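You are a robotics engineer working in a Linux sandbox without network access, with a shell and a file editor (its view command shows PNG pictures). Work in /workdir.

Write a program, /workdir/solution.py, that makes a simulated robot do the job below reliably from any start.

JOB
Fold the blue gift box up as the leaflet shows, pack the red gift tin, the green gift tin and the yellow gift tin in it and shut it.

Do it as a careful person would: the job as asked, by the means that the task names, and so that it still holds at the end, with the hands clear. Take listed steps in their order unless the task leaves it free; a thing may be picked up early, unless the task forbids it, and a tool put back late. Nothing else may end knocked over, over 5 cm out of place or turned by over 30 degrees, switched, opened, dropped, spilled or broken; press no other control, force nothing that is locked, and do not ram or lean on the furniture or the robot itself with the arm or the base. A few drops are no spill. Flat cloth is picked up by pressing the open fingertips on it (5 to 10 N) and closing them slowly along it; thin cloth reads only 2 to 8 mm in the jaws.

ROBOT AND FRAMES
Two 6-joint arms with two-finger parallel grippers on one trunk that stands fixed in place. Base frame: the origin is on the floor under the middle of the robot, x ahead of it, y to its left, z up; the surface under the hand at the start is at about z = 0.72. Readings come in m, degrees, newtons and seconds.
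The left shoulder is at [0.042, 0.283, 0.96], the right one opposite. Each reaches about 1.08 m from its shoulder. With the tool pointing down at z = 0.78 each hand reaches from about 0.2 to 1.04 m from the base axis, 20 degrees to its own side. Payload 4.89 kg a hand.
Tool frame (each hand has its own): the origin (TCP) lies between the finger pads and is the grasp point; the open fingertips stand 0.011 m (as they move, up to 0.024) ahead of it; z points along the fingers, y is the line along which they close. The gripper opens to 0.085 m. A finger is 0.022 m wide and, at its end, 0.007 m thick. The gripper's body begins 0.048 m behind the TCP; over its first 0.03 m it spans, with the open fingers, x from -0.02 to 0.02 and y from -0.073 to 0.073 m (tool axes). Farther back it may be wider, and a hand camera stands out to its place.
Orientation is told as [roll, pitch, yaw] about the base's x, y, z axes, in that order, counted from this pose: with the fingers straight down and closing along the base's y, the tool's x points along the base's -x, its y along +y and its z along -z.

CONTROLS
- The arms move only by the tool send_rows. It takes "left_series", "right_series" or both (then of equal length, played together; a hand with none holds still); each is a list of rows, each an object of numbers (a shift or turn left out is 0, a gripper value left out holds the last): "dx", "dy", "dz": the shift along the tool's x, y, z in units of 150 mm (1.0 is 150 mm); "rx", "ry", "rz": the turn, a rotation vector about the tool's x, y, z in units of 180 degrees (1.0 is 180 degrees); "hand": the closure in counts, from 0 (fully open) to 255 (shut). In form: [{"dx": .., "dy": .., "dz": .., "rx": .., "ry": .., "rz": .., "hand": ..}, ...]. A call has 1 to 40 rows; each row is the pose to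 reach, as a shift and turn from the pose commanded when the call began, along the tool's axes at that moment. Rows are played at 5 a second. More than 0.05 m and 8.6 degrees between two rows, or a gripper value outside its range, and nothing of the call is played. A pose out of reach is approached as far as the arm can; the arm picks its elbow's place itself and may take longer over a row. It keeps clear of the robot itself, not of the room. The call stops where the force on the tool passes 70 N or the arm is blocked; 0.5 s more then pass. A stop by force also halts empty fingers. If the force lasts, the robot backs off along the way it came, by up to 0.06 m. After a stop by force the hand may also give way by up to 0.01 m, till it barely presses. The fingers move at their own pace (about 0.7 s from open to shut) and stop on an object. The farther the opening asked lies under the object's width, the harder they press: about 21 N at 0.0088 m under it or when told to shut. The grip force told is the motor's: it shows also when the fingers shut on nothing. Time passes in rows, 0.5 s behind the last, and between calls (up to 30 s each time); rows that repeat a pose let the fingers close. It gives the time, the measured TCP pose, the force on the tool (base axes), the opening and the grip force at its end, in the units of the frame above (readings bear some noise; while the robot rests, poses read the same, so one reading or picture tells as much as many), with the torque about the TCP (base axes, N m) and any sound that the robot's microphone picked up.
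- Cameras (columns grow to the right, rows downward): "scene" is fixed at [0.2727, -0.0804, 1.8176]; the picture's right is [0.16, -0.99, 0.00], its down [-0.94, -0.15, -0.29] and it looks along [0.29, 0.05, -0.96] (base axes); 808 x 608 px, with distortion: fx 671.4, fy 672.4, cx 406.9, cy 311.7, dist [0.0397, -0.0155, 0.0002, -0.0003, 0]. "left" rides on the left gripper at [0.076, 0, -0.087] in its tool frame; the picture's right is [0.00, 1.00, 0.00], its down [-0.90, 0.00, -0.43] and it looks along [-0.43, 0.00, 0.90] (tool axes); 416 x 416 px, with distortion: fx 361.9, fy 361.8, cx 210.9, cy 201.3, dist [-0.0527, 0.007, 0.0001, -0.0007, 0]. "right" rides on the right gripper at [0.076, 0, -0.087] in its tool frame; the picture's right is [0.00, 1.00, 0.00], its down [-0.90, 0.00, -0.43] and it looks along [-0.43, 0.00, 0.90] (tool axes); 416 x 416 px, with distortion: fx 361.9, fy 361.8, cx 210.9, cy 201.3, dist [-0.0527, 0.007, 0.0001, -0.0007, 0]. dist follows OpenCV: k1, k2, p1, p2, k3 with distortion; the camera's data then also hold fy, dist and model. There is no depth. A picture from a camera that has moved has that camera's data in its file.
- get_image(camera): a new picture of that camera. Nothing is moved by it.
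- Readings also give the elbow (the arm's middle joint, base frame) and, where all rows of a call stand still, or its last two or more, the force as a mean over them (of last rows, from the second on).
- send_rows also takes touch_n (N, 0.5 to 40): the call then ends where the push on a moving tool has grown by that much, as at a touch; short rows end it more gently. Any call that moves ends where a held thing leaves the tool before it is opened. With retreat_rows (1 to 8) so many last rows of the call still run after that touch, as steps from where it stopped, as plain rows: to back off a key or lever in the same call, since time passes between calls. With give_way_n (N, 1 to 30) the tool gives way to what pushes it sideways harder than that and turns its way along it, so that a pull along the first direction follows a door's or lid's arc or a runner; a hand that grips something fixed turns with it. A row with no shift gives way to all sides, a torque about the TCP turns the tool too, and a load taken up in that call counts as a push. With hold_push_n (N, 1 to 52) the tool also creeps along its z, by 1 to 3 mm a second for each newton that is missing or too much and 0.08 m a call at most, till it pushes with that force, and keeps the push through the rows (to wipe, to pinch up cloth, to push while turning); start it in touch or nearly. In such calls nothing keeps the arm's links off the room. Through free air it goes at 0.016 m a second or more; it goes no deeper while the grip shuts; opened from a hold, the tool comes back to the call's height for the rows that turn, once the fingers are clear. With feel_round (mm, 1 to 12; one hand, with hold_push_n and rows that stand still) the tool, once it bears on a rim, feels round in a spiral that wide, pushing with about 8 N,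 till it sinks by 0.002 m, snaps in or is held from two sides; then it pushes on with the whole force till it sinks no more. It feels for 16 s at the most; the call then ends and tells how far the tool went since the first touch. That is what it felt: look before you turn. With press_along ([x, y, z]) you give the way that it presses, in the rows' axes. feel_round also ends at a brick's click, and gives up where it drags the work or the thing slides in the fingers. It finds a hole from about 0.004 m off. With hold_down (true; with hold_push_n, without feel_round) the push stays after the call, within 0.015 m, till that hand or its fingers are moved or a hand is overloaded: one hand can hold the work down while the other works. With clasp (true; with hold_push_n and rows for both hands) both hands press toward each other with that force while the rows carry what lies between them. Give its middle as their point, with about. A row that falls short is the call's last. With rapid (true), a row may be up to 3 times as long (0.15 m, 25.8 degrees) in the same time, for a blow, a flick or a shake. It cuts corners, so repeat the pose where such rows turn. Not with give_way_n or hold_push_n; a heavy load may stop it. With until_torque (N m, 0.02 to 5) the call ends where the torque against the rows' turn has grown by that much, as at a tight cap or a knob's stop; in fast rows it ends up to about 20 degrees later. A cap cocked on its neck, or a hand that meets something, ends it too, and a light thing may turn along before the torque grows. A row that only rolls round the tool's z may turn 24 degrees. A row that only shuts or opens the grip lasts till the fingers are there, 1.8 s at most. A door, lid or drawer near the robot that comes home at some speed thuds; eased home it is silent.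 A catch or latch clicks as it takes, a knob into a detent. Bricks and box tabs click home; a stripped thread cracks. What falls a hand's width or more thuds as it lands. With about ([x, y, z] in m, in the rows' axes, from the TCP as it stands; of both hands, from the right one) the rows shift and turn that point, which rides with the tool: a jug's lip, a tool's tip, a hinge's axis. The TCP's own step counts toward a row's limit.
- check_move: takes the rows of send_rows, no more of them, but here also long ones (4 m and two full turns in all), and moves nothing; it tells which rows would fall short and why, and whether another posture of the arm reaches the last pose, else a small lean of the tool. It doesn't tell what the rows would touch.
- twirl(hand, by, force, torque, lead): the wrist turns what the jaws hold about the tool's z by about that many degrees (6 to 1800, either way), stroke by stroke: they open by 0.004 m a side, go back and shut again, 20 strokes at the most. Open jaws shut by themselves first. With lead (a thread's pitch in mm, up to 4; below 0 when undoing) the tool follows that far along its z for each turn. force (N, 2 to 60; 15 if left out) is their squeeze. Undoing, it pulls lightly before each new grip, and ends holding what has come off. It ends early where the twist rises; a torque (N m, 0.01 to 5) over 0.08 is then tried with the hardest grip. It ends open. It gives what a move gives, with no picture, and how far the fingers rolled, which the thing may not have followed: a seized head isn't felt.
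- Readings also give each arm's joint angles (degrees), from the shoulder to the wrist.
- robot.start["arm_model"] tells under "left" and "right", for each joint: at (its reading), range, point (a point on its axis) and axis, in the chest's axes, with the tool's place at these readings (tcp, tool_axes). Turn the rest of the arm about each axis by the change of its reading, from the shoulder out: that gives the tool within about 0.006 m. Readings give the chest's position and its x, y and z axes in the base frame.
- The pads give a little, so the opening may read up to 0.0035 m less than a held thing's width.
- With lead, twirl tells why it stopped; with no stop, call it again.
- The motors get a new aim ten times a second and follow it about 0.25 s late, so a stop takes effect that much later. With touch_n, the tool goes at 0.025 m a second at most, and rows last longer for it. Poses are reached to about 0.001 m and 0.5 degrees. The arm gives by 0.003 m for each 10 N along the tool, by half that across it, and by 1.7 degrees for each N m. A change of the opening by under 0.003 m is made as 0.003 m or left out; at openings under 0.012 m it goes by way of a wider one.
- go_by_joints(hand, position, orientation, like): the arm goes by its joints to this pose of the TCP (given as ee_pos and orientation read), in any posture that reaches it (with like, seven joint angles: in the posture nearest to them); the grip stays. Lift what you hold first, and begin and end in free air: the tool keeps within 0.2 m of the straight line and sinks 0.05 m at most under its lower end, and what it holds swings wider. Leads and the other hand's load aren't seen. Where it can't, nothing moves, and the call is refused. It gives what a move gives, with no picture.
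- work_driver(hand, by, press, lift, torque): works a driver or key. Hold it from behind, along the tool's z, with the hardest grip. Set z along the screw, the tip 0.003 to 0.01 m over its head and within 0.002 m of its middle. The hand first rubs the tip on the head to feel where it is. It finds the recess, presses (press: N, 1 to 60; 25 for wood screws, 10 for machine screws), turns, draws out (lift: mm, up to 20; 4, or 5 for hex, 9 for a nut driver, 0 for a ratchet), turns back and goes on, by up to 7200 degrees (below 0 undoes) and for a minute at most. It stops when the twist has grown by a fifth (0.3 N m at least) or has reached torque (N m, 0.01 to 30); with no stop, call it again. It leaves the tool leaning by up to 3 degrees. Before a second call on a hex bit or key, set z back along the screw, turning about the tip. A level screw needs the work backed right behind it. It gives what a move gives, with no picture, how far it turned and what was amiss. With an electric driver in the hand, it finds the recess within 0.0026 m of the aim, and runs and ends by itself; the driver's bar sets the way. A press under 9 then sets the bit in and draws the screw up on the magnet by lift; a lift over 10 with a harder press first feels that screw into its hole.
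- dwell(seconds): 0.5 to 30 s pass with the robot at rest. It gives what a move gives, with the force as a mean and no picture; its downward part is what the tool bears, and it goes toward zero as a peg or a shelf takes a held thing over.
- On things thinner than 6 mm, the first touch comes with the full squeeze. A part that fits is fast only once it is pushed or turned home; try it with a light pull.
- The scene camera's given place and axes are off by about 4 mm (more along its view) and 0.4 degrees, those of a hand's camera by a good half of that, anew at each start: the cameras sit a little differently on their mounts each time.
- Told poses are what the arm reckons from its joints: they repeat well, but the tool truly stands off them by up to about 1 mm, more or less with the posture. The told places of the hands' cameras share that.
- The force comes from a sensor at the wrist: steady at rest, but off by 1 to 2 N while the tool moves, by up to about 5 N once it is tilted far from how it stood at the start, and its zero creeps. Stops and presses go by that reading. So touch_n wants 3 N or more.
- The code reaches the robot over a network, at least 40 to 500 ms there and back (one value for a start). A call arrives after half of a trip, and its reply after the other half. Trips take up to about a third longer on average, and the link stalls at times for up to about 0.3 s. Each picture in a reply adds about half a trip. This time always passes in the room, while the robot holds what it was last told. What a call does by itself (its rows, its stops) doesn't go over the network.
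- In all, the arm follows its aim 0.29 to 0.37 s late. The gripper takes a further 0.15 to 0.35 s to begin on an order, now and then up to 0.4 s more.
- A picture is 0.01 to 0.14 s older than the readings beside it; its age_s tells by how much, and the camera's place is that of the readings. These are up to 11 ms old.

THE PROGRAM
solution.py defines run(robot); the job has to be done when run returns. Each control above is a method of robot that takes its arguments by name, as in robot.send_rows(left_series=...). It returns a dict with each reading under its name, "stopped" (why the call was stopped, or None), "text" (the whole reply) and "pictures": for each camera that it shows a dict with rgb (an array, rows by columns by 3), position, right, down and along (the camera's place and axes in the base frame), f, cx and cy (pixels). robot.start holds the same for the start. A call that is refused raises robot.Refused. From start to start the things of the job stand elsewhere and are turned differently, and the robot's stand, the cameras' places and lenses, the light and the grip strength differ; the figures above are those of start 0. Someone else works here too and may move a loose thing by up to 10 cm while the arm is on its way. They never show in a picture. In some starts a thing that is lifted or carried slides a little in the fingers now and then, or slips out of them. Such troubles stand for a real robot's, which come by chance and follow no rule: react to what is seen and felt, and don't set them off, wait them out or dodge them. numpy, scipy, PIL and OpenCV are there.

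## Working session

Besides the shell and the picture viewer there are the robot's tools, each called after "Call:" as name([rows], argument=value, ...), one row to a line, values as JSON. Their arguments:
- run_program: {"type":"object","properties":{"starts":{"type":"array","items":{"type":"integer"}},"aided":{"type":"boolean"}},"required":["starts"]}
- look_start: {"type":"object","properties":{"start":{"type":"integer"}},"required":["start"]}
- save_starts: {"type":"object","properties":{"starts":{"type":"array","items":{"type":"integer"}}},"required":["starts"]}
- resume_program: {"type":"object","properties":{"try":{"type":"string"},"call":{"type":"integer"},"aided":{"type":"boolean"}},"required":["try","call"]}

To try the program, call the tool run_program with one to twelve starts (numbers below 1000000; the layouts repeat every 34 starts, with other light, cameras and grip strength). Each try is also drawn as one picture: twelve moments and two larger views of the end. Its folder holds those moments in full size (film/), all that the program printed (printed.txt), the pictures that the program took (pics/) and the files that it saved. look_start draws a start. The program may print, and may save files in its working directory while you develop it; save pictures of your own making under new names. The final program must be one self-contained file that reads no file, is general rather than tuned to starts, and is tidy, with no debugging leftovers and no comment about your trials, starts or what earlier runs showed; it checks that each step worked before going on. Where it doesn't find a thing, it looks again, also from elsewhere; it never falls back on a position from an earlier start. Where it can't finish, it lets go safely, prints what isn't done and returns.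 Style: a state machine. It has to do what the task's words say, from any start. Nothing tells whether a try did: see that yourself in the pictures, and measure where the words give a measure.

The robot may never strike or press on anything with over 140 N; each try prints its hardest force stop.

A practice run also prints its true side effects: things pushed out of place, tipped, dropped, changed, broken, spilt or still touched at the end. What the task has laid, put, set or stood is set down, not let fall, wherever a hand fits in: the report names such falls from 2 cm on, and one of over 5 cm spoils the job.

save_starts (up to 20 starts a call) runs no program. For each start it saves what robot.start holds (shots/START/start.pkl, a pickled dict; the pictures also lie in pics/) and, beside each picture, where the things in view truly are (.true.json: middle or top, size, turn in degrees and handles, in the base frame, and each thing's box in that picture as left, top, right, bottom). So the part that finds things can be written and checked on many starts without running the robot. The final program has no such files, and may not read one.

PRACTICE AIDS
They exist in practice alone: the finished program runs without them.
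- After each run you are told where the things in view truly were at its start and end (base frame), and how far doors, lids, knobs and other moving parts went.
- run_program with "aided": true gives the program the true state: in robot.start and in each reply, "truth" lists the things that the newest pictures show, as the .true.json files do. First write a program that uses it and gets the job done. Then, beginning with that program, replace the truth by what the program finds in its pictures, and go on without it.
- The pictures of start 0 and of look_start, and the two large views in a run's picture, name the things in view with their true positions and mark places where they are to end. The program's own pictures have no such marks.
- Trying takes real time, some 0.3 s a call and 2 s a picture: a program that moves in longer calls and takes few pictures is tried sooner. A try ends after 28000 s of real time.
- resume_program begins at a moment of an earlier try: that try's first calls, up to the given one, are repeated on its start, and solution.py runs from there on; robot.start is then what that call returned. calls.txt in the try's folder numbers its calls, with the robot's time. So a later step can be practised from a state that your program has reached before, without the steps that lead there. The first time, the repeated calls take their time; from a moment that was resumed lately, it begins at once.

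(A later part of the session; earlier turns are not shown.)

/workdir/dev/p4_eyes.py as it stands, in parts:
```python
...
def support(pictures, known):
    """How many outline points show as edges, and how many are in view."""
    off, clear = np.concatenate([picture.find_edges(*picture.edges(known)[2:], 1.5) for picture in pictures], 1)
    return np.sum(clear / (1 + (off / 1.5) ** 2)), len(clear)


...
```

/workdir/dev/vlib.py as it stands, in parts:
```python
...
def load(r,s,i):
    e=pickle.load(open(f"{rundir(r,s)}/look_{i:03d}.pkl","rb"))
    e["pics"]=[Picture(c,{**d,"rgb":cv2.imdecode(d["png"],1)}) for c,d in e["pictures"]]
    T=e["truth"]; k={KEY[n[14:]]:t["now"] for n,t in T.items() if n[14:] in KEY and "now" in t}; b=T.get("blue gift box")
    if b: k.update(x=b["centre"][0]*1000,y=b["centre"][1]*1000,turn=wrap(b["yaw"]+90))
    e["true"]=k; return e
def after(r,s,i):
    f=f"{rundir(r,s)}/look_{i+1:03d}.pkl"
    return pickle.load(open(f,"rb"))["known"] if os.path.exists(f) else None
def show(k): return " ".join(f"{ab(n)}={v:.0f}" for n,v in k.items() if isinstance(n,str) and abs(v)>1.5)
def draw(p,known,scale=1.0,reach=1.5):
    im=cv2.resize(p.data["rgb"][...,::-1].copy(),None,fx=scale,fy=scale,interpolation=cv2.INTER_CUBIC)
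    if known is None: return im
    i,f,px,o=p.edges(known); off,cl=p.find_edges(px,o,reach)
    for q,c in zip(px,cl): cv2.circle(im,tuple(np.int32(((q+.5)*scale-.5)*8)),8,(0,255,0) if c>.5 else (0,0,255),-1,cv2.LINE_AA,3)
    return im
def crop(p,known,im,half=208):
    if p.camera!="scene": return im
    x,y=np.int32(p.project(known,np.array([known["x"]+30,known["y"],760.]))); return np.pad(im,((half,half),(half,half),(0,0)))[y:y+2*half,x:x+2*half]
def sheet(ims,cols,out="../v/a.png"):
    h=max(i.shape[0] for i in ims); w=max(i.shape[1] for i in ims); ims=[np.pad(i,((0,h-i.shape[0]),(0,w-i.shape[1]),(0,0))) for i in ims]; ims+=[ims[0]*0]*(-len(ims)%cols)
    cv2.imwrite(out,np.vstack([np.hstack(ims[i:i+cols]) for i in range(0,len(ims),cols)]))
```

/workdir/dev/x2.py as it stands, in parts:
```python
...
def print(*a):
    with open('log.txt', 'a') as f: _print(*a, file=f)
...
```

```bash
cd /workdir/dev; cat p5_job.py
```

```text
# ---------------------------------------------------------------- the job

FOLDING_V, PACKING_V = 22, 90           # how far the base's middle lies from the table's edge (mm)
PLACES = {"red": -45, "green": 45, "yellow": 0}                        # the u at which each tin is laid
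SLOTS = {"red": (-84, -36), "green": (36, 84), "yellow": (-9, 9)}       # and between which it has to stay
SIDE_STAGES = np.array([(0, 0, 0), (34, 5, 51), (51, 40, 76), (90, 94, 85)])    # flat, creased, rolled, locked
EARS = {(side, toward): f"{HAND[side]} {wall} ear" for side in HAND for toward, wall in ((-1, "front"), (1, "back"))}
WIDEST_TURN = 54                        # how far the line between the sliding hands may be turned
MOST_VISITS = 9


class Job:
    """A state machine: each state does one step, checks it and returns the state that is to follow."""

    def __init__(self, robot):
        self.robot, self.arms = robot, Arms(robot)
        self.moves = Moves(self.arms)
        self.known = dict.fromkeys(BLANK.panels, 0.0)
        self.pictures = [Picture(camera, robot.start["pictures"][camera]) for camera in CAMERAS]
        self.tins, self.packed, self.locked = {}, [], []
        self.choices, self.way_back = [], []
        self.calibrated, self.after_slide = False, None

    def run(self):
        state, visits = self.survey, collections.Counter()
        while state:
            attempt = state, len(self.locked), len(self.packed)
            visits[attempt] += 1
            try:
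                if visits[attempt] > MOST_VISITS:
                    self.back_off()
                    print("Not done:", self.left_to_do())
                    return
                following = state()
                if state == self.slide != following:
                    visits[attempt] = 0
                state = following
            except (Setback, self.robot.Refused) as trouble:
                print(f"{state.__name__}: {trouble}")
                self.back_off()
        print("Done: the box is folded, packed and shut.")

    def left_to_do(self):
        steps = ["folding the box"] * (len(self.locked) < 2)
        return ", ".join(steps + [f"packing the {colour} tin" for colour in PLACES if colour not in self.packed] + ["shutting the lid"])

    def back_off(self):
        """Draws both hands back along their fingers; a held tin goes back to where it was taken from."""
        arms = self.arms
        for side in HAND:
            try:
                arms.resume(side)
                if self.way_back and self.way_back[0] == side and abs(arms.opening(side) - TIN_WIDTH) < 4:
                    self.put_back(*self.way_back)
                way = arms.like(side, opening=min(arms.opening(side) + 12, WIDEST))
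                if way[2] < TABLE + CLEAR / 1000:
                    drawn = way.copy()
                    drawn[:3] -= 0.12 * tool_pose(way)[1][:, 2]
                    arms.move(side, *[way] * 4, drawn)
                    arms.move(side, arms.like(side, z=CLEAR + 20, pace=FAST))
            except (Setback, self.robot.Refused) as trouble:
                print(f"backing off: {trouble}")
        self.way_back, self.pictures = [], None

    def put_back(self, side, tin, way):
        nearest = np.argmin([np.linalg.norm(point[:2] - self.arms.way[side][:2]) for point in way])
        floor = CARD * self.moves.in_box(tin)
        self.moves.carry(side, way[nearest::-1], tin, floor)
        self.moves.set_down(side, tin, floor)

    # ---- looking

    def look(self, pose=None, cameras=CAMERAS):
        if pose:
            with contextlib.suppress(OutOfReach):
                self.arms.go({side: [pose(side)] * 2 for side in HAND})
            for side in HAND:
                self.arms.resume(side)
        self.pictures = [Picture(camera, self.robot.get_image(camera=camera)["pictures"][camera]) for camera in cameras]
        return self.pictures

    def viewpoints(self):
        """Ever other poses from which to look for a thing."""
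        return [lambda side, view=view: self.moves.overlook(side, *view)
                for view in ((330, 20, 0), (430, 60, 30), (220, 170, 0), (330, 250, 100))]

    def believe(self, known):
        self.known, self.moves.box = known, frame_of(known)

    def expect(self, angles, *choices):
        """Notes, ahead of a stroke, the angles that it should leave and those among which the next look chooses."""
        self.known, self.choices = {**self.known, **angles}, choices

    def follow(self):
        """Looks at the box and updates its pose and its creases."""
        loose = ["lid", "flap", "left wing", "right wing"] + ["front", "back"] * (not self.locked)
        loose += [name for angles in self.choices for name in angles[0] if "ear" not in name]
        spread = {**POSE_SPREAD, **(dict.fromkeys(loose, 4) if self.calibrated else MOUNT_SPREAD)}
        for pose in (self.moves.watch, *self.viewpoints()[:2]):
            pictures = self.look(pose)
            best = refit_box(pictures, self.known, self.moves.table, spread, self.choices)
            found, in_view = support(pictures, best)
            if found > max(100, 0.3 * in_view):
                self.choices = []
                return self.believe(best)
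        raise Setback("the box is not to be seen")

    def sight_tin(self, colour):
        """A tin's frame from the newest picture that shows it best; None where none shows it well."""
        fits = [fit_tin(picture, self.known, patch) for picture in self.pictures for patch in tin_patches(picture, colour)]
        frame, misfit = min(fits, key=lambda fit: fit[1], default=(None, math.inf))
        return frame if frame and misfit < (4 if self.moves.in_box(frame) else 2.5) else None

    def find_tin(self, colour):
        for pose in [None] * bool(self.pictures) + self.viewpoints():
            if pose:
                self.look(pose)
            if tin := self.sight_tin(colour):
                return tin
        raise Setback(f"the {colour} tin is not to be seen")

    # ---- getting the blank ready

    def survey(self):
        """Finds the table's edge and the blank."""
        moves = self.moves
        moves.table = moves.table or find_edge(self.look(cameras=["scene"])[0], {}, Frame(0.55, 0, 0), 220)
        if not moves.table:
            self.arms.go({side: [Frame(0.5, 0, 0).side(side).at(450, 0, 330, pace=FAST)] for side in HAND})
            return self.survey
        middle = dict(zip(POSE_SPREAD, (*moves.table.world((0, 200)) * 1000, 0)))
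        for pose in self.viewpoints():
            pictures = self.look(pose)
            fits = [fit_box(pictures, trial, {**POSE_SPREAD, **MOUNT_SPREAD}, (12, 9, 6, 4, 2.5, 2))
                    for trial in search_box(pictures, {**self.known, **middle}, moves.table, 300, 180)]
            best = max(fits, key=lambda trial: support(pictures, trial)[0])
            found, in_view = support(pictures, best)
            if found > max(200, 0.45 * in_view):
                self.believe(best)
                self.measure_edge(pictures)
                return self.clear_tins
        raise Setback("the blank is not to be seen")

    def measure_edge(self, pictures):
        """The table's front face can only make its edge seem nearer, so the farther sightings count."""
        table = self.moves.table
        found = [edge for picture in pictures if (edge := find_edge(picture, self.known, table, 25))]
        if found:
            v = np.percentile([table.local(edge.origin)[1] for edge in found], 70)
            self.moves.table = Frame(*table.world((0, v)), np.median([edge.turn for edge in found]))

    def slide_path(self, goal_v):
        """The frames through which the box goes to its place. It turns near the edge, and only while it slides."""
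        table, box = self.moves.table, self.moves.box
        pivot = self.pivot()
        (u, v), turn = table.local(box.world((0, pivot))), wrap(box.turn - table.turn)
        turning_v = max(goal_v + pivot + 40, 130 * (abs(turn) > 30))
        corners = np.array([(u, v, turn), (u / 2, turning_v, turn * (abs(turn) > 15)), (0, turning_v, 0),
                            (0, goal_v + pivot, 0)])
        if self.known["back"] > 20:
            corners = np.array([(u, v, turn), (u / 2, max((v + goal_v) / 2, goal_v + 15 + 3 * abs(turn)), turn / 2), corners[-1]])
        frames = [Frame(*box.origin, table.turn + turn)]
        for first, last in zip(corners, corners[1:]):
            for u, v, turn in np.linspace(first, last, math.ceil(np.abs((last - first) / (30, 30, 7)).max()) + 1)[1:]:
                frames.append(Frame(*Frame(*table.world((u, v)), table.turn + turn).world((0, -pivot)), table.turn + turn))
        return frames

    def pivot(self):
        """The v of the point about which the box is turned."""
        return 45 if self.known["back"] < 20 else 3

    def room_for_tins(self):
        """Points on the table, and for each how far a tin there would stay from the box's way and the hands' work."""
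        grid = np.stack(np.meshgrid(np.arange(-650, 651.0, 5), np.arange(0, 501.0, 5)), -1)
        points = self.moves.table.world(grid)
        taken = (abs(grid[..., 0]) < 225) & (grid[..., 1] < 330)
        for frame in self.slide_path(FOLDING_V):
            taken |= BLANK.label_at(frame.local(points)) >= 0
        return points, 5 * cv2.distanceTransform(np.uint8(~taken), cv2.DIST_L2, 5) - 70

    def parking_place(self, colour, points, room):
        """The nearest place on bare table that is clear of the box's way and of the other tins."""
        tin = self.tins[colour]
        bare = np.any([picture.from_above(self.known, picture.bare, points, 0) > 0.5 for picture in self.pictures], 0)
        for other in self.tins.values():
            bare |= np.linalg.norm(points - other.origin, axis=-1) < 0.085
        bare |= BLANK.label_at(self.moves.box.local(points)) >= 0
        bare = cv2.morphologyEx(np.uint8(bare), cv2.MORPH_CLOSE, np.ones((3, 3)))
        margin = 5 * cv2.distanceTransform(np.pad(bare, 1), cv2.DIST_L2, 5)[1:-1, 1:-1]
        apart = np.min([np.linalg.norm(points - other.origin, axis=-1) for name, other in self.tins.items() if name != colour], 0)
        u, v = np.moveaxis(self.moves.table.local(points), -1, 0)
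        lack = [20 - room, 75 - margin, 140 - 1000 * apart, v - 320, abs(u) - 500]
        cost = 1000 * np.linalg.norm(points - tin.origin, axis=-1) + 20 * np.maximum(lack, 0).sum(0)
        cost[u * self.moves.table.local(tin.origin)[0] < 0] = np.inf
        return Frame(*points.reshape(-1, 2)[cost.argmin()], tin.turn)

    def clear_tins(self):
        """Moves one tin at a time out of the blank's way."""
        self.tins = {colour: self.find_tin(colour) for colour in PLACES if colour not in self.packed}
        points, room = self.room_for_tins()
        for colour, tin in self.tins.items():
            if room.flat[np.linalg.norm(points - tin.origin, axis=-1).argmin()] < 0:
                place = self.parking_place(colour, points, room)
                side, tin = self.pick(colour)
                place.turn = tin.turn
                self.lay(side, tin, [self.moves.over_tin(spot, CARRY, pace=25) for spot in (tin, place)], place)
                self.look(self.viewpoints()[0])
                return self.clear_tins
        self.after_slide = FOLDING_V, self.calibrate
        return self.slide

    def in_place(self, goal_v, slack=5):
        table, box = self.moves.table, self.moves.box
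        u, v = table.local(box.origin)
        return abs(u) < 5 * slack and abs(v - goal_v) < slack and abs(wrap(box.turn - table.turn)) < slack / 2

    def slide(self):
        """Slides the box to its place at the table's edge."""
        goal_v, following = self.after_slide
        if not self.pictures:
            self.follow()
        frames, pivot = self.slide_path(goal_v), self.pivot()
        turn = frames[0].turn - self.moves.table.turn
        skew = 90 * round(turn / 90)
        frames = [frame for frame in frames if abs(frame.turn - self.moves.table.turn - skew) <= WIDEST_TURN]
        pressed = [Frame(*frame.world((0, pivot)), frame.turn - skew) for frame in frames]
        on_table = [(self.moves.table.local(frame.origin)[1] - 12) / (abs(sin(frame.turn)) + 0.01) for frame in pressed]
        self.moves.slide(pressed, max(50, min(140 if pivot > 20 else 55, *on_table)))
        self.believe({**self.known, **dict(zip(POSE_SPREAD, (*frames[-1].origin * 1000, frames[-1].turn)))})
        self.follow()
        return following if self.in_place(goal_v) else self.slide

    def ready(self, goal_v, state, slack=7):
        """Whether the box lies where a state needs it; if not, the slide that mends it leads back to that state."""
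        if not self.pictures:
            self.follow()
        self.after_slide = goal_v, state
        return self.in_place(goal_v, slack)

    def calibrate(self):
        """Fits the cameras' mounts to views of the flat blank from three sides."""
        pictures = self.pictures or self.look(self.moves.watch)
        for u, v, spin in ((210, 80, 85), (160, 190, 160)):
            pictures = pictures + self.look(lambda side: self.moves.box.side(side).at(u, v, 240, spin, pace=FAST), HAND.values())
        self.believe(fit_box(pictures, self.known, {**POSE_SPREAD, **MOUNT_SPREAD}, (5, 3, 2, 2)))
        self.measure_edge(pictures[3:])
        self.calibrated = True
        self.follow()
        return self.raise_back

    # ---- folding

    def raise_back(self):
        if not self.ready(FOLDING_V, self.raise_back):
            return self.slide
        if self.known["back"] < 25:
            self.expect({"back": 36}, span("back", 0, 70))
            self.moves.raise_back()
            self.follow()
            return self.raise_back
        return self.fold_back

    def fold_back(self):
        if not self.ready(FOLDING_V, self.fold_back):
            return self.slide
        raised = self.known["back"]
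        self.expect({"back": 78}, span("back", 0, 88), span("lid", -12, 20),
                    *[span(f"{name} wing", -20, 100) for name in HAND.values()])
        self.moves.fold_back(raised)
        self.follow()
        return self.fold_front if self.known["back"] > 68 else self.raise_back

    def fold_front(self):
        if not self.ready(FOLDING_V, self.fold_front):
            return self.slide
        self.expect({"front": 77, EARS[LEFT, -1]: -33, EARS[RIGHT, -1]: -33}, span("front", 0, 100))
        self.moves.fold_front()
        self.follow()
        return self.fold_ears if self.known["front"] > 64 else self.fold_front

    def fold_ears(self):
        if not self.ready(FOLDING_V, self.fold_ears):
            return self.slide
        due = [ear for ear, name in EARS.items() if self.known[name] < 55]
        if not due:
            return self.fold_side
        self.expect({EARS[ear]: 77 for ear in due}, span("back", 56, 96), *[span(EARS[ear], -48, 112) for ear in due])
        for side in sorted({side for side, _ in due}):
            self.moves.hold(-side)
            for toward in (-1, 1):
                if (side, toward) in due:
                    self.moves.fold_ear(side, toward, self.known["back" if toward > 0 else "front"])
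            self.arms.move(side, self.moves.watch(side))
            self.moves.let_go(-side)
        self.follow()
        return self.fold_ears

    def fold_side(self):
        """Rolls one double wall over its ears till its tabs click."""
        moves, side = self.moves, LEFT if self.locked else RIGHT
        parts = [f"{HAND[side]} {part}" for part in ("outer", "top", "inner")]
        if not self.pictures:
            self.follow()
        outer, top, inner = (self.known[part] for part in parts)
        if outer > 82 and top + inner > 160:
            self.locked.append(side)
            self.expect({**dict(zip(parts, SIDE_STAGES[-1])), EARS[side, -1]: 90, EARS[side, 1]: 90, "front": 88, "back": 89})
            self.follow()
            return self.pack if len(self.locked) == 2 else self.fold_side
        if not self.ready(FOLDING_V, self.fold_side):
            return self.slide
        stages = np.transpose([np.interp(sweep(0, 3, 0.125), range(4), column) for column in SIDE_STAGES.T])
        self.expect({}, [dict(zip(parts, stage)) for stage in stages], span("back", 60, 96))
        moves.hold(-side)
        if top + inner < 40:
            moves.crease_side(side)
        moves.raise_side(side)
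        if not self.locked:
            self.arms.move(-side, self.arms.like(-side, z=100))
            moves.press_ears(-side)
        moves.roll_side(side)
        self.arms.move(-side, self.arms.like(-side, z=100))
        moves.drag(side, PACKING_V - 6 - moves.table.local(moves.box.origin)[1])
        self.known.update(zip(POSE_SPREAD, moves.box.origin * 1000))
        moves.hold(-side)
        if moves.lock_side(side):
            self.expect({**dict(zip(parts, SIDE_STAGES[-1])), "front": 88, "back": 89}, *self.choices)
        moves.leave_wall(side)
        moves.let_go(-side)
        self.follow()
        return self.fold_side

    # ---- packing

    def pick(self, colour):
        """Takes a tin with the hand on its side, after a last look from close by."""
        tin = self.tins[colour]
        side = RIGHT if self.moves.table.local(tin.origin)[0] > 0 else LEFT
        self.arms.move(side, self.moves.over_tin(tin, 230, 74, FAST))
        for _ in range(4):
            self.arms.move(side, *[self.moves.over_tin(tin, 110, 74, FAST)] * 2)
            self.look(cameras=[HAND[side]])
            aimed, tin = tin, self.sight_tin(colour)
            if not tin:
                break
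            tin.turn = aimed.turn + wrap(tin.turn - aimed.turn, 180)
            if np.linalg.norm(tin.origin - aimed.origin) < 0.015:
                self.moves.take_tin(side, tin)
                return side, tin
        raise Setback(f"the {colour} tin is no longer where it was")

    def lay(self, side, tin, way, place, floor=0.0):
        self.way_back = [side, tin, way]
        self.moves.carry(side, way, place, floor)
        self.moves.set_down(side, place, floor)
        self.way_back = []

    def in_slot(self, colour, tin):
        u, v = self.moves.box.local(tin.origin)
        return SLOTS[colour][0] < u < SLOTS[colour][1] and -5 < v < 14 and abs(wrap(tin.turn - self.moves.box.turn, 180)) < 9

    def pack(self):
        """Lays the next tin in the box, or lays it anew if it is not in its slot; the last goes between the others."""
        if not self.ready(PACKING_V, self.pack, 30 if self.packed else 12):
            return self.slide
        moves, colour = self.moves, list(PLACES)[len(self.packed)]
        tin = self.tins[colour] = self.find_tin(colour)
        if self.in_slot(colour, tin):
            self.packed.append(colour)
            return self.fold_wings if len(self.packed) == len(PLACES) else self.pack
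        if len(self.packed) == 2 and not moves.in_box(tin):
            moves.spread(RIGHT)
            self.arms.move(RIGHT, moves.watch(RIGHT))
        side, tin = self.pick(colour)
        place = Frame(*moves.box.world((PLACES[colour], 4)), moves.box.turn)
        self.lay(side, tin, moves.way_to_box(side, tin, place), place, CARD)
        self.follow()
        return self.pack

    # ---- shutting

    def lid_angle(self):
        """How far the lid stands from shut."""
        return 180 - self.known["back"] - self.known["lid"]

    def fold_wings(self):
        if not self.pictures:
            self.follow()
        due = {side: f"{name} wing" for side, name in HAND.items() if self.known[f"{name} wing"] < 80}
        if not due:
            return self.fold_flap
        self.expect(dict.fromkeys(due.values(), 88), span("lid", -20, 20), *[span(wing, -20, 120) for wing in due.values()])
        for side in due:
            self.moves.pinch_lid(-side, self.lid_angle())
            self.moves.fold_wing(side, 180 - self.lid_angle())
            self.arms.move(side, self.moves.watch(side))
            self.moves.release_lid(-side)
        self.follow()
        return self.fold_wings

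    def fold_flap(self):
        if not self.pictures:
            self.follow()
        if self.known["flap"] > 58:
            return self.shut
        lid, flap = self.lid_angle(), self.known["flap"]
        self.expect({"lid": -35, "flap": 74}, span("lid", -70, 20), span("flap", 0, 110))
        self.moves.pinch_lid(RIGHT, lid, flap)
        self.moves.fold_flap(lid, flap)
        self.follow()
        return self.fold_flap

    def shut(self):
        """Shuts the lid. It stays down only with its flap tucked in, so its angle tells that the box is shut."""
        if not self.pictures:
            self.follow()
        self.expect({"lid": 90, "flap": 89, "back": 90}, span("lid", -40, 92))
        self.moves.shut_lid()
        self.moves.press_lid()
        lid = lid_by_print(self.look(self.moves.watch), self.known)
        if lid and lid > 87:
            return None
        if lid:
            self.expect({"lid": lid, "flap": 60})
        self.follow()
        return self.shut


def run(robot):
    Job(robot).run()
```

```bash
cd /workdir/dev; cat x2.py v7.py vlib.py build.sh res.py
```

```text
# ======== development harness
import pickle as _pickle, time as _time
_KEY = {"front wall": "front", "back wall": "back", "lid": "lid", "tuck flap": "flap"}
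for _s in ("left", "right"):
    _KEY.update({f"{_s} front ear": f"{_s} front ear", f"{_s} back ear": f"{_s} back ear", f"{_s} lid wing": f"{_s} wing",
                 f"{_s} outer wall": f"{_s} outer", f"{_s} wall top": f"{_s} top", f"{_s} inner wall": f"{_s} inner"})
_print = print
def print(*a):
    with open('log.txt', 'a') as f: _print(*a, file=f)
def _ab(n): return n if " " not in n else "".join(w[0] for w in n.split())
class _End(Exception): pass
class _Spy:
    def __init__(s, robot):
        s._r, s.start, s.Refused, s.T, s.calls, s.t, s.most = robot, robot.start, robot.Refused, {}, 0, 0, 0
        s.take(robot.start); s.stroke = ""
        if RESUME: s.start = {**robot.start, "pictures": {c: robot.get_image(camera=c)["pictures"][c] for c in CAMERAS}}
    def take(s, rep):
        t = rep.get("truth") or []
        s.T.update({x["name"]: x for x in (t["things"] if isinstance(t, dict) else t)})
    def __getattr__(s, name):
        def call(**kw):
            rep = getattr(s._r, name)(**kw); s.calls += 1; s.t = rep.get("time", s.t)
            if name == "get_image": s.take(rep)
            else:
                s.most = max(s.most, *(np.linalg.norm(rep.get(h + "_force", 0)) for h in ("left", "right")))
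                odd = [l for l in rep["text"].splitlines() if re.search("short|thud|click|slip|reach|clear of|crack|sound", l)]
                if rep["stopped"] or odd: print(f"    #{s.calls} {s.stroke} t={s.t:.0f}", str(rep['stopped'] or '').replace('; the commanded pose is now the measured one', '')[:120], *[l[:200] for l in odd])
            if s.t > TIME_LIMIT: raise _End("time")
            return rep
        return call
    def box(s):
        b = s.T.get("blue gift box")
        k = {_KEY[n[14:]]: t["now"] for n, t in s.T.items() if n[14:] in _KEY and "now" in t}
        return {**k, "x": b["centre"][0] * 1000, "y": b["centre"][1] * 1000, "turn": wrap(b["yaw"] + 90)} if b else k
    def tin(s, c):
        t = s.T.get(c + " gift tin")
        return t and (t["centre"], t["yaw"], t.get("tilt"))
_LOG, _TINS = [], {}
def _pack(pictures):
    return [(p.camera, {**{k: v for k, v in p.data.items() if k != "rgb"}, "png": cv2.imencode(".png", p.data["rgb"])[1]}) for p in pictures]
_Job = Job
class Job(_Job):
    def __getattribute__(s, name):
        return object.__getattribute__(s, name)
    def look(s, pose=None, cameras=CAMERAS):
        s.robot.T = {}
        pictures = super().look(pose, cameras)
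        s.entry = dict(call=s.robot.calls, t=s.robot.t, known=dict(s.known), truth=s.robot.T, pictures=_pack(pictures), state=s.now,
                       table=s.moves.table and (*s.moves.table.origin, s.moves.table.turn), args=getattr(s, "args", None), choices=s.choices, locked=list(s.locked), packed=list(s.packed),
                       ways={k: v.copy() for k, v in s.arms.way.items()}, reply={k: v for k, v in s.arms.reply.items() if k.startswith(("left_", "right_"))})
        with open(f"look_{len(_LOG):03d}.pkl", "wb") as f: _pickle.dump(s.entry, f)
        _LOG.append(0)
        return pictures
    def compare(s, tag, t0):
        true = s.robot.box(); err = {k: wrap(s.known[k] - v) for k, v in true.items()}
        bad = {k: e for k, e in err.items() if abs(e) > (2.5 if k in "xy" else 1 if k == "turn" else 8)}
        old = getattr(s, "old", {}); s.old = {**old, **true}
        if true:
            found, in_view = support(s.pictures, s.known)
            print(f"  L{len(_LOG) - 1} {tag} {_time.process_time() - t0:.0f}s sup {found:.0f}/{in_view} err", *[f"{err.get(k, 99):.1f}" for k in POSE_SPREAD], "|",
                  *[f"{_ab(k)}={v:.0f}" for k, v in true.items() if abs(v - old.get(k, 0)) > 2.5], *(["| MISS"] + [f"{_ab(k)}{e:+.0f}" for k, e in bad.items()] if bad else []))
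        if CORRECT and any(abs(e) > (6 if k in "xy" else 3 if k == "turn" else 12) for k, e in err.items()):
            s.believe({**s.known, **true})
    def follow(s):
        t0 = _time.process_time(); s.args = ()
        try: super().follow()
        finally: s.args = None
        s.compare("follow", t0)
    def survey(s):
        t0 = _time.process_time(); state = super().survey()
        if s.moves.box: s.compare("survey", t0); print("  table", s.moves.table.origin.round(4), round(s.moves.table.turn, 1))
        return state
    def sight_tin(s, colour, *args):
        tin = super().sight_tin(colour, *args); true = s.robot.tin(colour)
        err = tin and true and (*((tin.origin - true[0][:2]) * 1000).round(1).tolist(), round(float(wrap(tin.turn - true[1], 180)), 1))
        was = _TINS.get(colour); _TINS[colour] = true or was
        moved = true and was and np.linalg.norm(np.subtract(true[0], was[0])) > 0.004
        if not tin or moved or (err and max(map(abs, err)) > 3): print(f"  L{len(_LOG) - 1} {colour}", true, "err", err, tin and s.moves.in_box(tin) and s.moves.box.local(tin.origin).round())
        return tin
    def run(s):
        s.now = "survey"
        for name in STATES:
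            def wrapper(f=getattr(s, name), name=name):
                s.now = name
                if name == STOP_AT: raise _End(name)
                print(f"> {name} #{s.robot.calls} t={s.robot.t:.0f} F={s.robot.most:.0f}"); s.robot.most = 0
                return f()
            wrapper.__name__ = name; setattr(s, name, wrapper)
        if RESUME:
            s.believe(RESUME["known"]); s.moves.table = Frame(*RESUME["table"]); s.calibrated = True
            s.locked, s.packed, s.pictures = RESUME["locked"], RESUME["packed"], None
            for side in HAND: s.arms.way[side][6] = 0
            s.survey = getattr(s, RESUME["state"])
        try: super().run()
        except _End as e: print("END", e, s.robot.t)
        print("cpu", round(_time.process_time())); _print(s.now, s.packed)
def run(robot):
    Job(_Spy(robot)).run()
STATES = "survey clear_tins slide calibrate raise_back fold_back fold_front fold_ears fold_side pack fold_wings fold_flap shut".split()
import sys as _sys
SNAP, RESUME, _go = {}, None, Arms.go
def _stroke():
    f = _sys._getframe(2)
    while f.f_code.co_name in ("go", "move", "_go2"): f = f.f_back
    return f.f_code.co_name
def _go2(s, paths, *a, **kw):
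    name = s.robot.stroke = _stroke()
    if name not in SNAP or getattr(s, "inside", 0): return _go(s, paths, *a, **kw)
    every, cams = SNAP[name]; n = max(map(len, paths.values())); s.inside = 1
    try:
        for i in range(0, n, every):
            _go(s, {k: list(p[i:i + every]) or [p[-1]] for k, p in paths.items()}, *a, **kw)
            s.robot.T = {}; k = len(_SNAPS); _SNAPS.append(0)
            for c in cams: cv2.imwrite(f"snap_{k:03d}_{c}.png", s.robot.get_image(camera=c)["pictures"][c]["rgb"][..., ::-1])
            true = s.robot.box(); old = getattr(s, "old", {}); s.old = {**old, **true}
            print(f"   S{k} {name}", *[f"{HAND[h][0]}F={s.reading(h, 'force').round().astype(int).tolist()} w={s.opening(h):.0f}" for h in paths],
                  *[f"{_ab(k)}={v:.0f}" for k, v in true.items() if abs(v - old.get(k, 999)) > 1])
    finally: s.inside = 0
Arms.go, _SNAPS = _go2, []
"""regression of follow on saved looks. v7.py runs [perturb]"""
exec(open('/workdir/dev/vlib.py').read())
from v5 import looks
def one(a):
    r,s,i=a; e=load(r,s,i); T=e["true"]
    if "x" not in T or e["state"] in ("shut",) or (s in (70,80,85,95) and i>16): return
    k=dict(e["known"]); locked=e["locked"]; cal=not (e["state"]=="slide" and k["back"]==0 and abs(k.get(("left",0),0))<9 and i<12 and False)
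    if "choices" in e: ch=e["choices"]
    else:
        exp,rng=(list(e["args"])+[None,None])[:2]; k.update(exp or {}); ch=[span(n,*v) for n,v in (rng or {}).items()]
        if e["state"]=="fold_front": k.update({EARS[LEFT,-1]:-33,EARS[RIGHT,-1]:-33})
        if e["state"]=="fold_back": ch+=[span(f"{n} wing",-20,100) for n in HAND.values()]
        if e["state"]=="fold_side" and exp:
            side=[n for n in exp if "outer" in n][0].split()[0]; parts=[f"{side} {p}" for p in ("outer","top","inner")]
            st=np.transpose([np.interp(sweep(0,3,0.125),range(4),c) for c in SIDE_STAGES.T]); ch=[[dict(zip(parts,x)) for x in st],span("back",60,96)]; locked=locked[:-1]
    if len(sys.argv)>2:
        g=np.random.default_rng(i+s); m=float(sys.argv[2])
        for n,d in zip(POSE_SPREAD,(m,m,m/3)): k[n]+=g.uniform(-d,d)
    loose=["lid","flap","left wing","right wing"]+["front","back"]*(not locked)+[n for a in ch for n in a[0] if "ear" not in n]
    t=time.time(); b=refit_box(e["pics"],k,Frame(*e["table"]),{**POSE_SPREAD,**dict.fromkeys(loose,4)},ch); t=time.time()-t
    err={n:wrap(b[n]-v) for n,v in T.items()}; bad={n:v for n,v in err.items() if abs(v)>(2.5 if n in "xy" else 1 if n=="turn" else 8)}
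    f,n=support(e["pics"],b)
    return (f"{r} {s} L{i} {e['state']} {t:.0f}s {f:.0f}/{n} back={b['back']:.0f} front={b['front']:.0f} "+" ".join(f"{ab(n)}{v:+.0f}" for n,v in bad.items()),bool(bad),[err[n] for n in POSE_SPREAD],f/n)
if __name__=="__main__":
    R=[x for x in multiprocessing.Pool(2).map(one,list(looks(eval(sys.argv[1])))) if x]
    print(*[x[0] for x in R if x[1]],sep="\n"); print(len(R),"rms",np.sqrt(np.mean(np.square([x[2] for x in R]),0)).round(2),"least support",min(x[3] for x in R))
from cam import *
import sys, time, glob, os
exec("".join(open("/workdir/dev/"+f).read() for f in ("p1_motion.py","p2_model.py","p3_fold.py","p4_eyes.py","p5_job.py")))
KEY = {"front wall": "front", "back wall": "back", "lid": "lid", "tuck flap": "flap"}
for _s in ("left", "right"):
    KEY.update({f"{_s} front ear": f"{_s} front ear", f"{_s} back ear": f"{_s} back ear", f"{_s} lid wing": f"{_s} wing", f"{_s} outer wall": f"{_s} outer", f"{_s} wall top": f"{_s} top", f"{_s} inner wall": f"{_s} inner"})
def ab(n): return n if " " not in n else "".join(w[0] for w in n.split())
def rundir(r,s): return f"/workdir/runs/{r:03d}_start{s}"
def load(r,s,i):
    e=pickle.load(open(f"{rundir(r,s)}/look_{i:03d}.pkl","rb"))
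    e["pics"]=[Picture(c,{**d,"rgb":cv2.imdecode(d["png"],1)}) for c,d in e["pictures"]]
    T=e["truth"]; k={KEY[n[14:]]:t["now"] for n,t in T.items() if n[14:] in KEY and "now" in t}; b=T.get("blue gift box")
    if b: k.update(x=b["centre"][0]*1000,y=b["centre"][1]*1000,turn=wrap(b["yaw"]+90))
    e["true"]=k; return e
def after(r,s,i):
    f=f"{rundir(r,s)}/look_{i+1:03d}.pkl"
    return pickle.load(open(f,"rb"))["known"] if os.path.exists(f) else None
def show(k): return " ".join(f"{ab(n)}={v:.0f}" for n,v in k.items() if isinstance(n,str) and abs(v)>1.5)
def draw(p,known,scale=1.0,reach=1.5):
    im=cv2.resize(p.data["rgb"][...,::-1].copy(),None,fx=scale,fy=scale,interpolation=cv2.INTER_CUBIC)
    if known is None: return im
    i,f,px,o=p.edges(known); off,cl=p.find_edges(px,o,reach)
    for q,c in zip(px,cl): cv2.circle(im,tuple(np.int32(((q+.5)*scale-.5)*8)),8,(0,255,0) if c>.5 else (0,0,255),-1,cv2.LINE_AA,3)
    return im
def crop(p,known,im,half=208):
    if p.camera!="scene": return im
    x,y=np.int32(p.project(known,np.array([known["x"]+30,known["y"],760.]))); return np.pad(im,((half,half),(half,half),(0,0)))[y:y+2*half,x:x+2*half]
def sheet(ims,cols,out="../v/a.png"):
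    h=max(i.shape[0] for i in ims); w=max(i.shape[1] for i in ims); ims=[np.pad(i,((0,h-i.shape[0]),(0,w-i.shape[1]),(0,0))) for i in ims]; ims+=[ims[0]*0]*(-len(ims)%cols)
    cv2.imwrite(out,np.vstack([np.hstack(ims[i:i+cols]) for i in range(0,len(ims),cols)]))
#!/bin/bash
# build.sh            -> plain solution ; build.sh STOP TIME CORRECT -> with harness
cd /workdir/dev; cat p1_motion.py p2_model.py p3_fold.py p4_eyes.py p5_job.py > ../solution.py
if [ -n "$1" ]; then cat x2.py >> ../solution.py; echo "STOP_AT, TIME_LIMIT, CORRECT = '$1', $2, $3" >> ../solution.py; fi
python3 -m py_compile ../solution.py && wc -l ../solution.py
"""res.py run start look state stop 'SNAP dict' [extra file]: build a solution that resumes after that look"""
import sys, pickle, subprocess, os
r,s,i,state,stop,snap=sys.argv[1:7]; d=f"/workdir/runs/{int(r):03d}_start{s}"
e=pickle.load(open(f"{d}/look_{int(i):03d}.pkl","rb")); n=pickle.load(open(f"{d}/look_{int(i)+1:03d}.pkl","rb"))
R=dict(known={k:round(float(v),2) for k,v in n["known"].items()},table=[float(x) for x in n["table"]],locked=n["locked"],packed=n["packed"],state=state)
subprocess.run(["./build.sh",stop,str(n["t"]+int(os.environ.get("MORE",30))),os.environ.get("CORRECT","True")])
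open("../solution.py","a").write(f"RESUME={R}\nSNAP={snap}\n"+(open(sys.argv[7]).read() if len(sys.argv)>7 else ""))
print("resume",os.path.basename(d),"call",e["call"],"t",e["t"])
```

```bash
cd /workdir/dev; cat ../runs/034_start132/log.txt | cut -c1-220; echo ======; cat ../runs/034_start116/log.txt | cut -c1-220 | head -60
```

```text
> survey #0 t=0 F=0
  L1 survey 4s sup 612/697 err -1.5 -0.1 -0.3 | x=700 turn=92
  table [0.4485 0.    ] 0.0
> clear_tins #5 t=2 F=1
> slide #5 t=2 F=0
  L2 follow 1s sup 595/738 err -1.2 -0.4 -0.2 | x=558 y=-30 turn=49
> slide #11 t=25 F=15
  L3 follow 1s sup 586/722 err -0.9 -1.1 0.0 | x=547 turn=43
> slide #16 t=40 F=2
  L4 follow 1s sup 463/732 err -0.9 -0.5 0.2 | x=474 y=-5 turn=3
> slide #22 t=58 F=14
  L5 follow 1s sup 466/727 err -0.7 -0.6 0.0 | y=0 turn=0
> calibrate #27 t=71 F=2
  L8 follow 1s sup 464/718 err -0.1 -0.0 0.1 |
> raise_back #37 t=86 F=2
    #44 let_go t=118 stopped in row 5 (right hand): the held thing left the tool
  L9 follow 2s sup 440/721 err 0.4 -0.5 -0.5 | lw=11
> raise_back #49 t=123 F=24
> fold_back #49 t=123 F=0
  L10 follow 4s sup 312/637 err 1.5 -0.0 0.5 | x=471
> fold_front #58 t=158 F=42
  L11 follow 1s sup 447/885 err 9.6 0.0 0.3 | lfe=-34 rfe=-34 | MISS lid-9 x+10
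> fold_ears #67 t=195 F=20
    #69 fold_ear t=206 stopped in row 15 (right hand): the force on the tool passed its limit at 70 N (the readings are from after the stop)
fold_ears: a move was stopped: stopped in row 15 (right hand): the force on the tool passed its limit at 70 N (the readings are from after the stop); the commanded pose is now the measured one
> fold_ears #73 t=216 F=20
  L12 follow 5s sup 528/841 err 0.8 -0.1 -0.2 | lfe=-18 rbe=-11 | MISS rfe+34
  L13 follow 5s sup 510/958 err 0.7 -0.2 0.2 | rfe=84 lfe=83 rbe=72 lbe=71 x=479
> fold_ears #95 t=294 F=24
> fold_side #95 t=294 F=0
    #111 lock_side t=362  heard: click, click
  L14 follow 3s sup 710/1157 err 0.8 0.1 0.2 | lw=7 rt=94 rfe=90 ro=90 ri=85 rbe=90 x=539 | MISS rbe-14
> fold_side #118 t=375 F=50
  L15 follow 1s sup 667/1116 err 0.6 -0.0 0.2 |
> fold_side #122 t=380 F=2
> slide #122 t=380 F=0
  L16 follow 1s sup 483/1068 err -1.1 -0.7 0.1 | x=480 y=1
> fold_side #127 t=393 F=2
    #140 lock_side t=447  heard: click, click
  L17 follow 3s sup 681/1120 err 0.6 -0.2 0.0 | rt=80 lt=94 lfe=90 ri=99 lo=90 li=85 x=546 | MISS rt+14 ri-14
> fold_side #148 t=464 F=43
  L18 follow 1s sup 681/1107 err 0.6 0.2 -0.0 | lbe=90 | MISS rt+14 ri-14
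> pack #152 t=469 F=2
  L20 follow 1s sup 681/1107 err 0.5 0.2 -0.0 | | MISS rt+14 ri-14
> pack #166 t=496 F=2
  L20 red ([0.549, 0.046, 0.733], 0.0, 0) err (1.8, 2.6, -0.7) [-48.   4.]
> pack #166 t=496 F=0
  L22 follow 1s sup 684/1111 err 0.6 0.2 -0.0 | | MISS rt+14 ri-14
> pack #180 t=524 F=2
  L22 green ([0.548, -0.044, 0.733], 0.0, 0) err (1.9, -3.1, -0.5) [47.  3.]
> pack #180 t=524 F=0
  L22 yellow ([0.535, 0.361, 0.731], -90.0, 0) err None None
  L25 follow 1s sup 698/1106 err 0.8 0.3 -0.0 | front=89 back=89 | MISS rt+14 ri-14
> pack #202 t=569 F=3
  L25 yellow ([0.551, 0.0, 0.733], 180.0, 0) err (1.1, 1.2, -0.8) [-1.  5.]
> fold_wings #202 t=569 F=0
  L26 follow 3s sup 764/1223 err 1.1 0.3 -0.3 | rw=89 lw=91 x=543 | MISS rt+14 ri-14
> fold_wings #216 t=615 F=5
> fold_flap #216 t=615 F=0
  L27 follow 3s sup 823/1325 err 0.2 0.1 -0.3 | flap=72 lid=-35 x=546 | MISS rt+14 ri-14
> fold_flap #226 t=649 F=5
> shut #226 t=649 F=0
    #232 shut_lid t=676 stopped in row 11 (right hand): the held thing left the tool
  L29 follow 1s sup 645/922 err -0.1 -0.4 -0.3 | flap=56 lid=53 | MISS rt+14 ri-14
> shut #245 t=696 F=34
    #251 shut_lid t=721 stopped in row 9 (right hand): the held thing left the tool
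Done: the box is folded, packed and shut.
cpu 47
======
> survey #0 t=0 F=0
  L1 survey 4s sup 606/678 err -0.7 -0.6 -0.1 | x=663 y=-43
  table [0.4992 0.    ] 0.0
> clear_tins #5 t=3 F=1
> clear_tins #19 t=31 F=1
  L3 red ([0.574, -0.349, 0.731], 112.0, 0) err (0.6, -1.2, 0.4) False
> clear_tins #33 t=55 F=2
  L5 green ([0.799, -0.31, 0.731], -166.0, 0) err (0.8, -1.8, 0.2) False
> slide #33 t=55 F=0
  L6 follow 1s sup 474/726 err -0.8 -0.4 0.4 | x=525 y=-1
> calibrate #39 t=71 F=3
  L9 follow 1s sup 471/718 err 0.1 0.3 0.3 |
> raise_back #49 t=87 F=2
    #56 let_go t=121 stopped in row 5 (right hand): the held thing left the tool
  L10 follow 2s sup 432/720 err -0.0 -0.0 0.0 | lw=12
> raise_back #61 t=126 F=27
> fold_back #61 t=126 F=0
    #66 let_go t=158 stopped in row 5 (right hand): the held thing left the tool
  L11 follow 5s sup 298/630 err 1.0 -0.2 -0.5 |
> fold_front #71 t=166 F=41
  L12 follow 2s sup 389/879 err 8.9 -0.4 -0.2 | lfe=-34 rfe=-34 x=527 | MISS lid-9 x+9
> fold_ears #80 t=206 F=19
> slide #80 t=206 F=0
  L13 follow 1s sup 436/883 err 8.5 -0.2 0.2 | x=519 | MISS lid-10 x+8
> fold_ears #85 t=220 F=3
  L14 follow 4s sup 518/985 err 0.6 -0.3 0.4 | rfe=80 lfe=73 lbe=78 rbe=72 x=524 turn=3
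> fold_ears #103 t=293 F=20
> fold_side #103 t=293 F=0
    #112 roll_side t=341 stopped in row 11 (right hand): the held thing left the tool
    #120 lock_side t=364  heard: click, click
  L15 follow 3s sup 717/1117 err 0.2 0.2 0.4 | lw=8 rt=96 rfe=90 ro=90 ri=84 x=590 y=2 | MISS rfe-10
> fold_side #127 t=380 F=49
  L16 follow 1s sup 660/1125 err 0.0 -0.0 0.4 |
> fold_side #131 t=385 F=2
> slide #131 t=385 F=0
    #132 slide t=393 stopped in row 22 (left hand): the force on the tool passed its limit at 70 N (the readings are from after the stop)
slide: a move was stopped: stopped in row 22 (left hand): the force on the tool passed its limit at 70 N (the readings are from after the stop); the commanded pose is now the measured one
> slide #136 t=404 F=5
  L17 follow 1s sup 664/1123 err -0.1 -0.2 0.2 | x=586
  L18 follow 1s sup 500/1095 err 0.2 0.1 0.3 | rbe=90 x=529 turn=0
> fold_side #145 t=422 F=3
    #152 roll_side t=460 stopped in row 11 (left hand): the held thing left the tool
    #161 lock_side t=488  heard: click, click
  L19 follow 3s sup 633/1106 err 0.7 -0.1 0.2 | rt=88 lt=94 lfe=90 ri=91 lo=90 li=86 x=592 | MISS lfe-18
> fold_side #169 t=507 F=53
  L20 follow 1s sup 643/1097 err 0.8 0.2 0.2 |
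> pack #173 t=512 F=3
  L20 red ([0.574, -0.349, 0.731], 112.0, 0) err None None
  L23 follow 1s sup 646/1100 err 0.6 0.3 0.2 | front=89
> pack #191 t=546 F=3
  L23 red ([0.597, 0.045, 0.733], -180.0, 0) err (0.0, 1.2, -0.7) [-46.   5.]
> pack #191 t=546 F=0
  L25 follow 1s sup 640/1102 err 0.7 0.5 0.2 |
> pack #205 t=576 F=2
  L25 green ([0.598, -0.045, 0.733], 180.0, 0) err (0.4, 0.8, -0.9) [45.  5.]
> pack #205 t=576 F=0
  L25 yellow ([0.637, 0.415, 0.731], 34.0, 0) err None None
  L28 follow 1s sup 645/1094 err 0.7 0.5 0.2 |
> pack #227 t=622 F=3
  L28 yellow ([0.595, 0.001, 0.733], 0.0, 0) err (1.1, 0.3, -0.7) [-1.  3.]
```

```bash
cd /workdir/dev; time python3 v7.py [34] | cut -c1-200
```

```text
34 102 L10 fold_front 1s 377/920 back=89 front=74 lid-10 x+11
34 102 L11 slide 1s 378/908 back=86 front=76 lid-8 x+8
34 102 L13 fold_side 2s 745/1152 back=86 front=86 rfe-10
34 102 L15 slide 1s 422/1143 back=89 front=88 rw-8
34 102 L16 fold_side 2s 679/1104 back=88 front=88 lfe-18
34 102 L27 fold_flap 2s 744/1429 back=89 front=88 flap+18
34 105 L16 fold_front 1s 455/876 back=82 front=74 x+9
34 105 L17 slide 1s 460/884 back=79 front=76 x+7
34 105 L19 fold_side 2s 741/1133 back=86 front=86 rt-9 rfe-14
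34 105 L22 fold_side 2s 722/1121 back=89 front=88 lfe-18 lbe-14
34 109 L15 fold_front 1s 450/873 back=87 front=74 lid-10 x+10
34 109 L17 fold_side 2s 795/1160 back=86 front=86 rfe-10
34 109 L20 fold_side 2s 749/1113 back=89 front=88 lfe-18
34 114 L12 fold_front 1s 414/885 back=84 front=76 x+8
34 114 L14 fold_side 2s 761/1148 back=85 front=86 rfe-18 rbe-14
34 114 L17 fold_side 2s 748/1133 back=88 front=88 rt+14 lfe-10 ri-14
34 114 L18 fold_side 0s 746/1090 back=89 front=88 rt+14 ri-14
34 114 L21 pack 0s 744/1089 back=89 front=88 rt+14 ri-14
34 114 L23 pack 0s 741/1092 back=89 front=88 rt+14 ri-14
34 114 L26 pack 0s 741/1084 back=89 front=88 rt+14 ri-14
34 114 L27 fold_wings 2s 778/1210 back=89 front=88 rw+10 rt+14 ri-14
34 114 L28 fold_flap 2s 858/1289 back=89 front=88 rt+14 ri-14
34 115 L12 fold_front 1s 452/927 back=83 front=75 x+8
34 115 L13 slide 1s 457/885 back=82 front=76 x+7
34 115 L15 fold_side 2s 690/1157 back=86 front=86 rfe-10
34 115 L18 fold_side 2s 724/1125 back=89 front=88 lfe-18
34 116 L12 fold_front 1s 389/879 back=87 front=76 lid-9 x+9
34 116 L13 slide 1s 436/883 back=85 front=76 lid-10 x+8
34 116 L15 fold_side 2s 717/1117 back=86 front=86 rfe-10
34 116 L19 fold_side 2s 633/1106 back=89 front=88 lfe-18
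34 119 L10 fold_front 1s 455/910 back=87 front=74 lid-10 x+10
34 119 L11 slide 1s 463/897 back=84 front=76 lid-9 x+7
34 119 L13 fold_side 2s 794/1168 back=86 front=86 rfe-10
34 119 L16 fold_side 2s 759/1137 back=89 front=88 rt+10 lfe-18 ri-10
34 119 L17 fold_side 0s 753/1111 back=89 front=88 rt+10 ri-10
34 119 L20 pack 0s 751/1110 back=89 front=88 rt+10 ri-10
34 119 L22 pack 0s 764/1111 back=89 front=88 rt+10 ri-10
34 119 L25 pack 0s 760/1115 back=89 front=88 rt+10 ri-10
34 119 L26 fold_wings 2s 792/1186 back=89 front=88 rt+10 ri-10
34 119 L27 fold_flap 2s 874/1308 back=89 front=88 rt+10 ri-10
34 125 L10 fold_front 1s 470/885 back=84 front=75 x+8
34 125 L11 slide 1s 454/874 back=81 front=77 x+6
34 125 L13 fold_side 2s 650/1163 back=86 front=86 rfe-14
34 125 L16 fold_side 2s 666/1130 back=89 front=88 lfe-18
34 126 L11 fold_back 4s 318/629 back=76 front=0 lbe+10
34 126 L12 fold_front 1s 467/884 back=86 front=74 x+9
34 126 L14 fold_side 2s 769/1178 back=86 front=86 rfe-10
34 126 L17 fold_side 2s 690/1105 back=89 front=88 lfe-18
34 128 L10 fold_front 1s 445/883 back=86 front=74 x+10
34 128 L11 slide 1s 442/866 back=82 front=76 x+7
34 128 L13 fold_side 2s 668/1133 back=86 front=86 rfe-14 rbe-14
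34 128 L16 fold_side 2s 651/1124 back=88 front=88 lfe-18
34 132 L11 fold_front 1s 447/885 back=86 front=75 lid-9 x+10
34 132 L12 fold_ears 4s 528/841 back=74 front=70 rfe+34
34 132 L14 fold_side 2s 710/1157 back=86 front=86 rbe-14
34 132 L17 fold_side 2s 681/1120 back=89 front=88 rt+14 ri-14
34 132 L18 fold_side 1s 681/1107 back=89 front=88 rt+14 ri-14
34 132 L20 pack 0s 681/1107 back=89 front=88 rt+14 ri-14
34 132 L22 pack 0s 684/1111 back=89 front=88 rt+14 ri-14
34 132 L25 pack 0s 698/1106 back=89 front=88 rt+14 ri-14
34 132 L26 fold_wings 2s 764/1223 back=89 front=88 rt+14 ri-14
34 132 L27 fold_flap 2s 823/1325 back=89 front=88 rt+14 ri-14
34 134 L13 fold_front 1s 449/879 back=88 front=74 lid-10 x+10
34 134 L15 fold_side 2s 720/1120 back=85 front=86 rfe-18 rbe-10
34 134 L18 fold_side 2s 640/1129 back=88 front=88 rt+15 lfe-10 ri-15
34 134 L19 fold_side 1s 645/1105 back=89 front=88 rt+15 ri-15
34 134 L22 pack 0s 636/1106 back=89 front=88 rt+15 ri-15
34 134 L24 pack 0s 636/1106 back=89 front=88 rt+15 ri-15
34 134 L26 pack 0s 644/1110 back=89 front=88 rt+15 ri-15
34 134 L27 fold_wings 2s 685/1226 back=89 front=88 rt+15 ri-15
34 134 L28 fold_flap 2s 746/1310 back=89 front=88 rt+15 ri-15
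218 rms [2.65 0.45 0.33] least support 0.36907450390109986
real	2m24.974s
user	4m36.351s
sys	0m3.317s
```

```bash
cd /workdir/dev; cat > v8.py <<'EOF'
exec(open('/workdir/dev/vlib.py').read())
r,s,i=map(int,sys.argv[1:4]); e=load(r,s,i); T=e["true"]; k=after(r,s,i)
print("true",show(T)); print("prior",show(e["known"])); print("fit",show(k)); print(list(T))
kt={**k,**T}
print(support(e["pics"],k),support(e["pics"],kt))
ims=[crop(p,k,draw(p,k)) for p in e["pics"]]+[crop(p,kt,draw(p,kt)) for p in e["pics"]]
sheet([cv2.resize(i,None,fx=1.4,fy=1.4) for i in ims],3)
EOF
python3 v8.py 34 116 12
```

```text
true lw=12 lfe=-34 rfe=-34 x=527 turn=-2
prior front=77 back=78 lid=2 lfe=-33 lw=14 rfe=-33 rw=3 x=525
fit front=76 back=87 lid=-8 flap=2 lfe=-33 lw=14 rfe=-33 rw=2 x=526
['right wing', 'left wing', 'flap', 'left front ear', 'right front ear', 'right inner', 'right top', 'left inner', 'lid', 'left top', 'right outer', 'x', 'y', 'turn']
(np.float64(98.68253626240994), 875) (np.float64(132.966628184056), 844)
```

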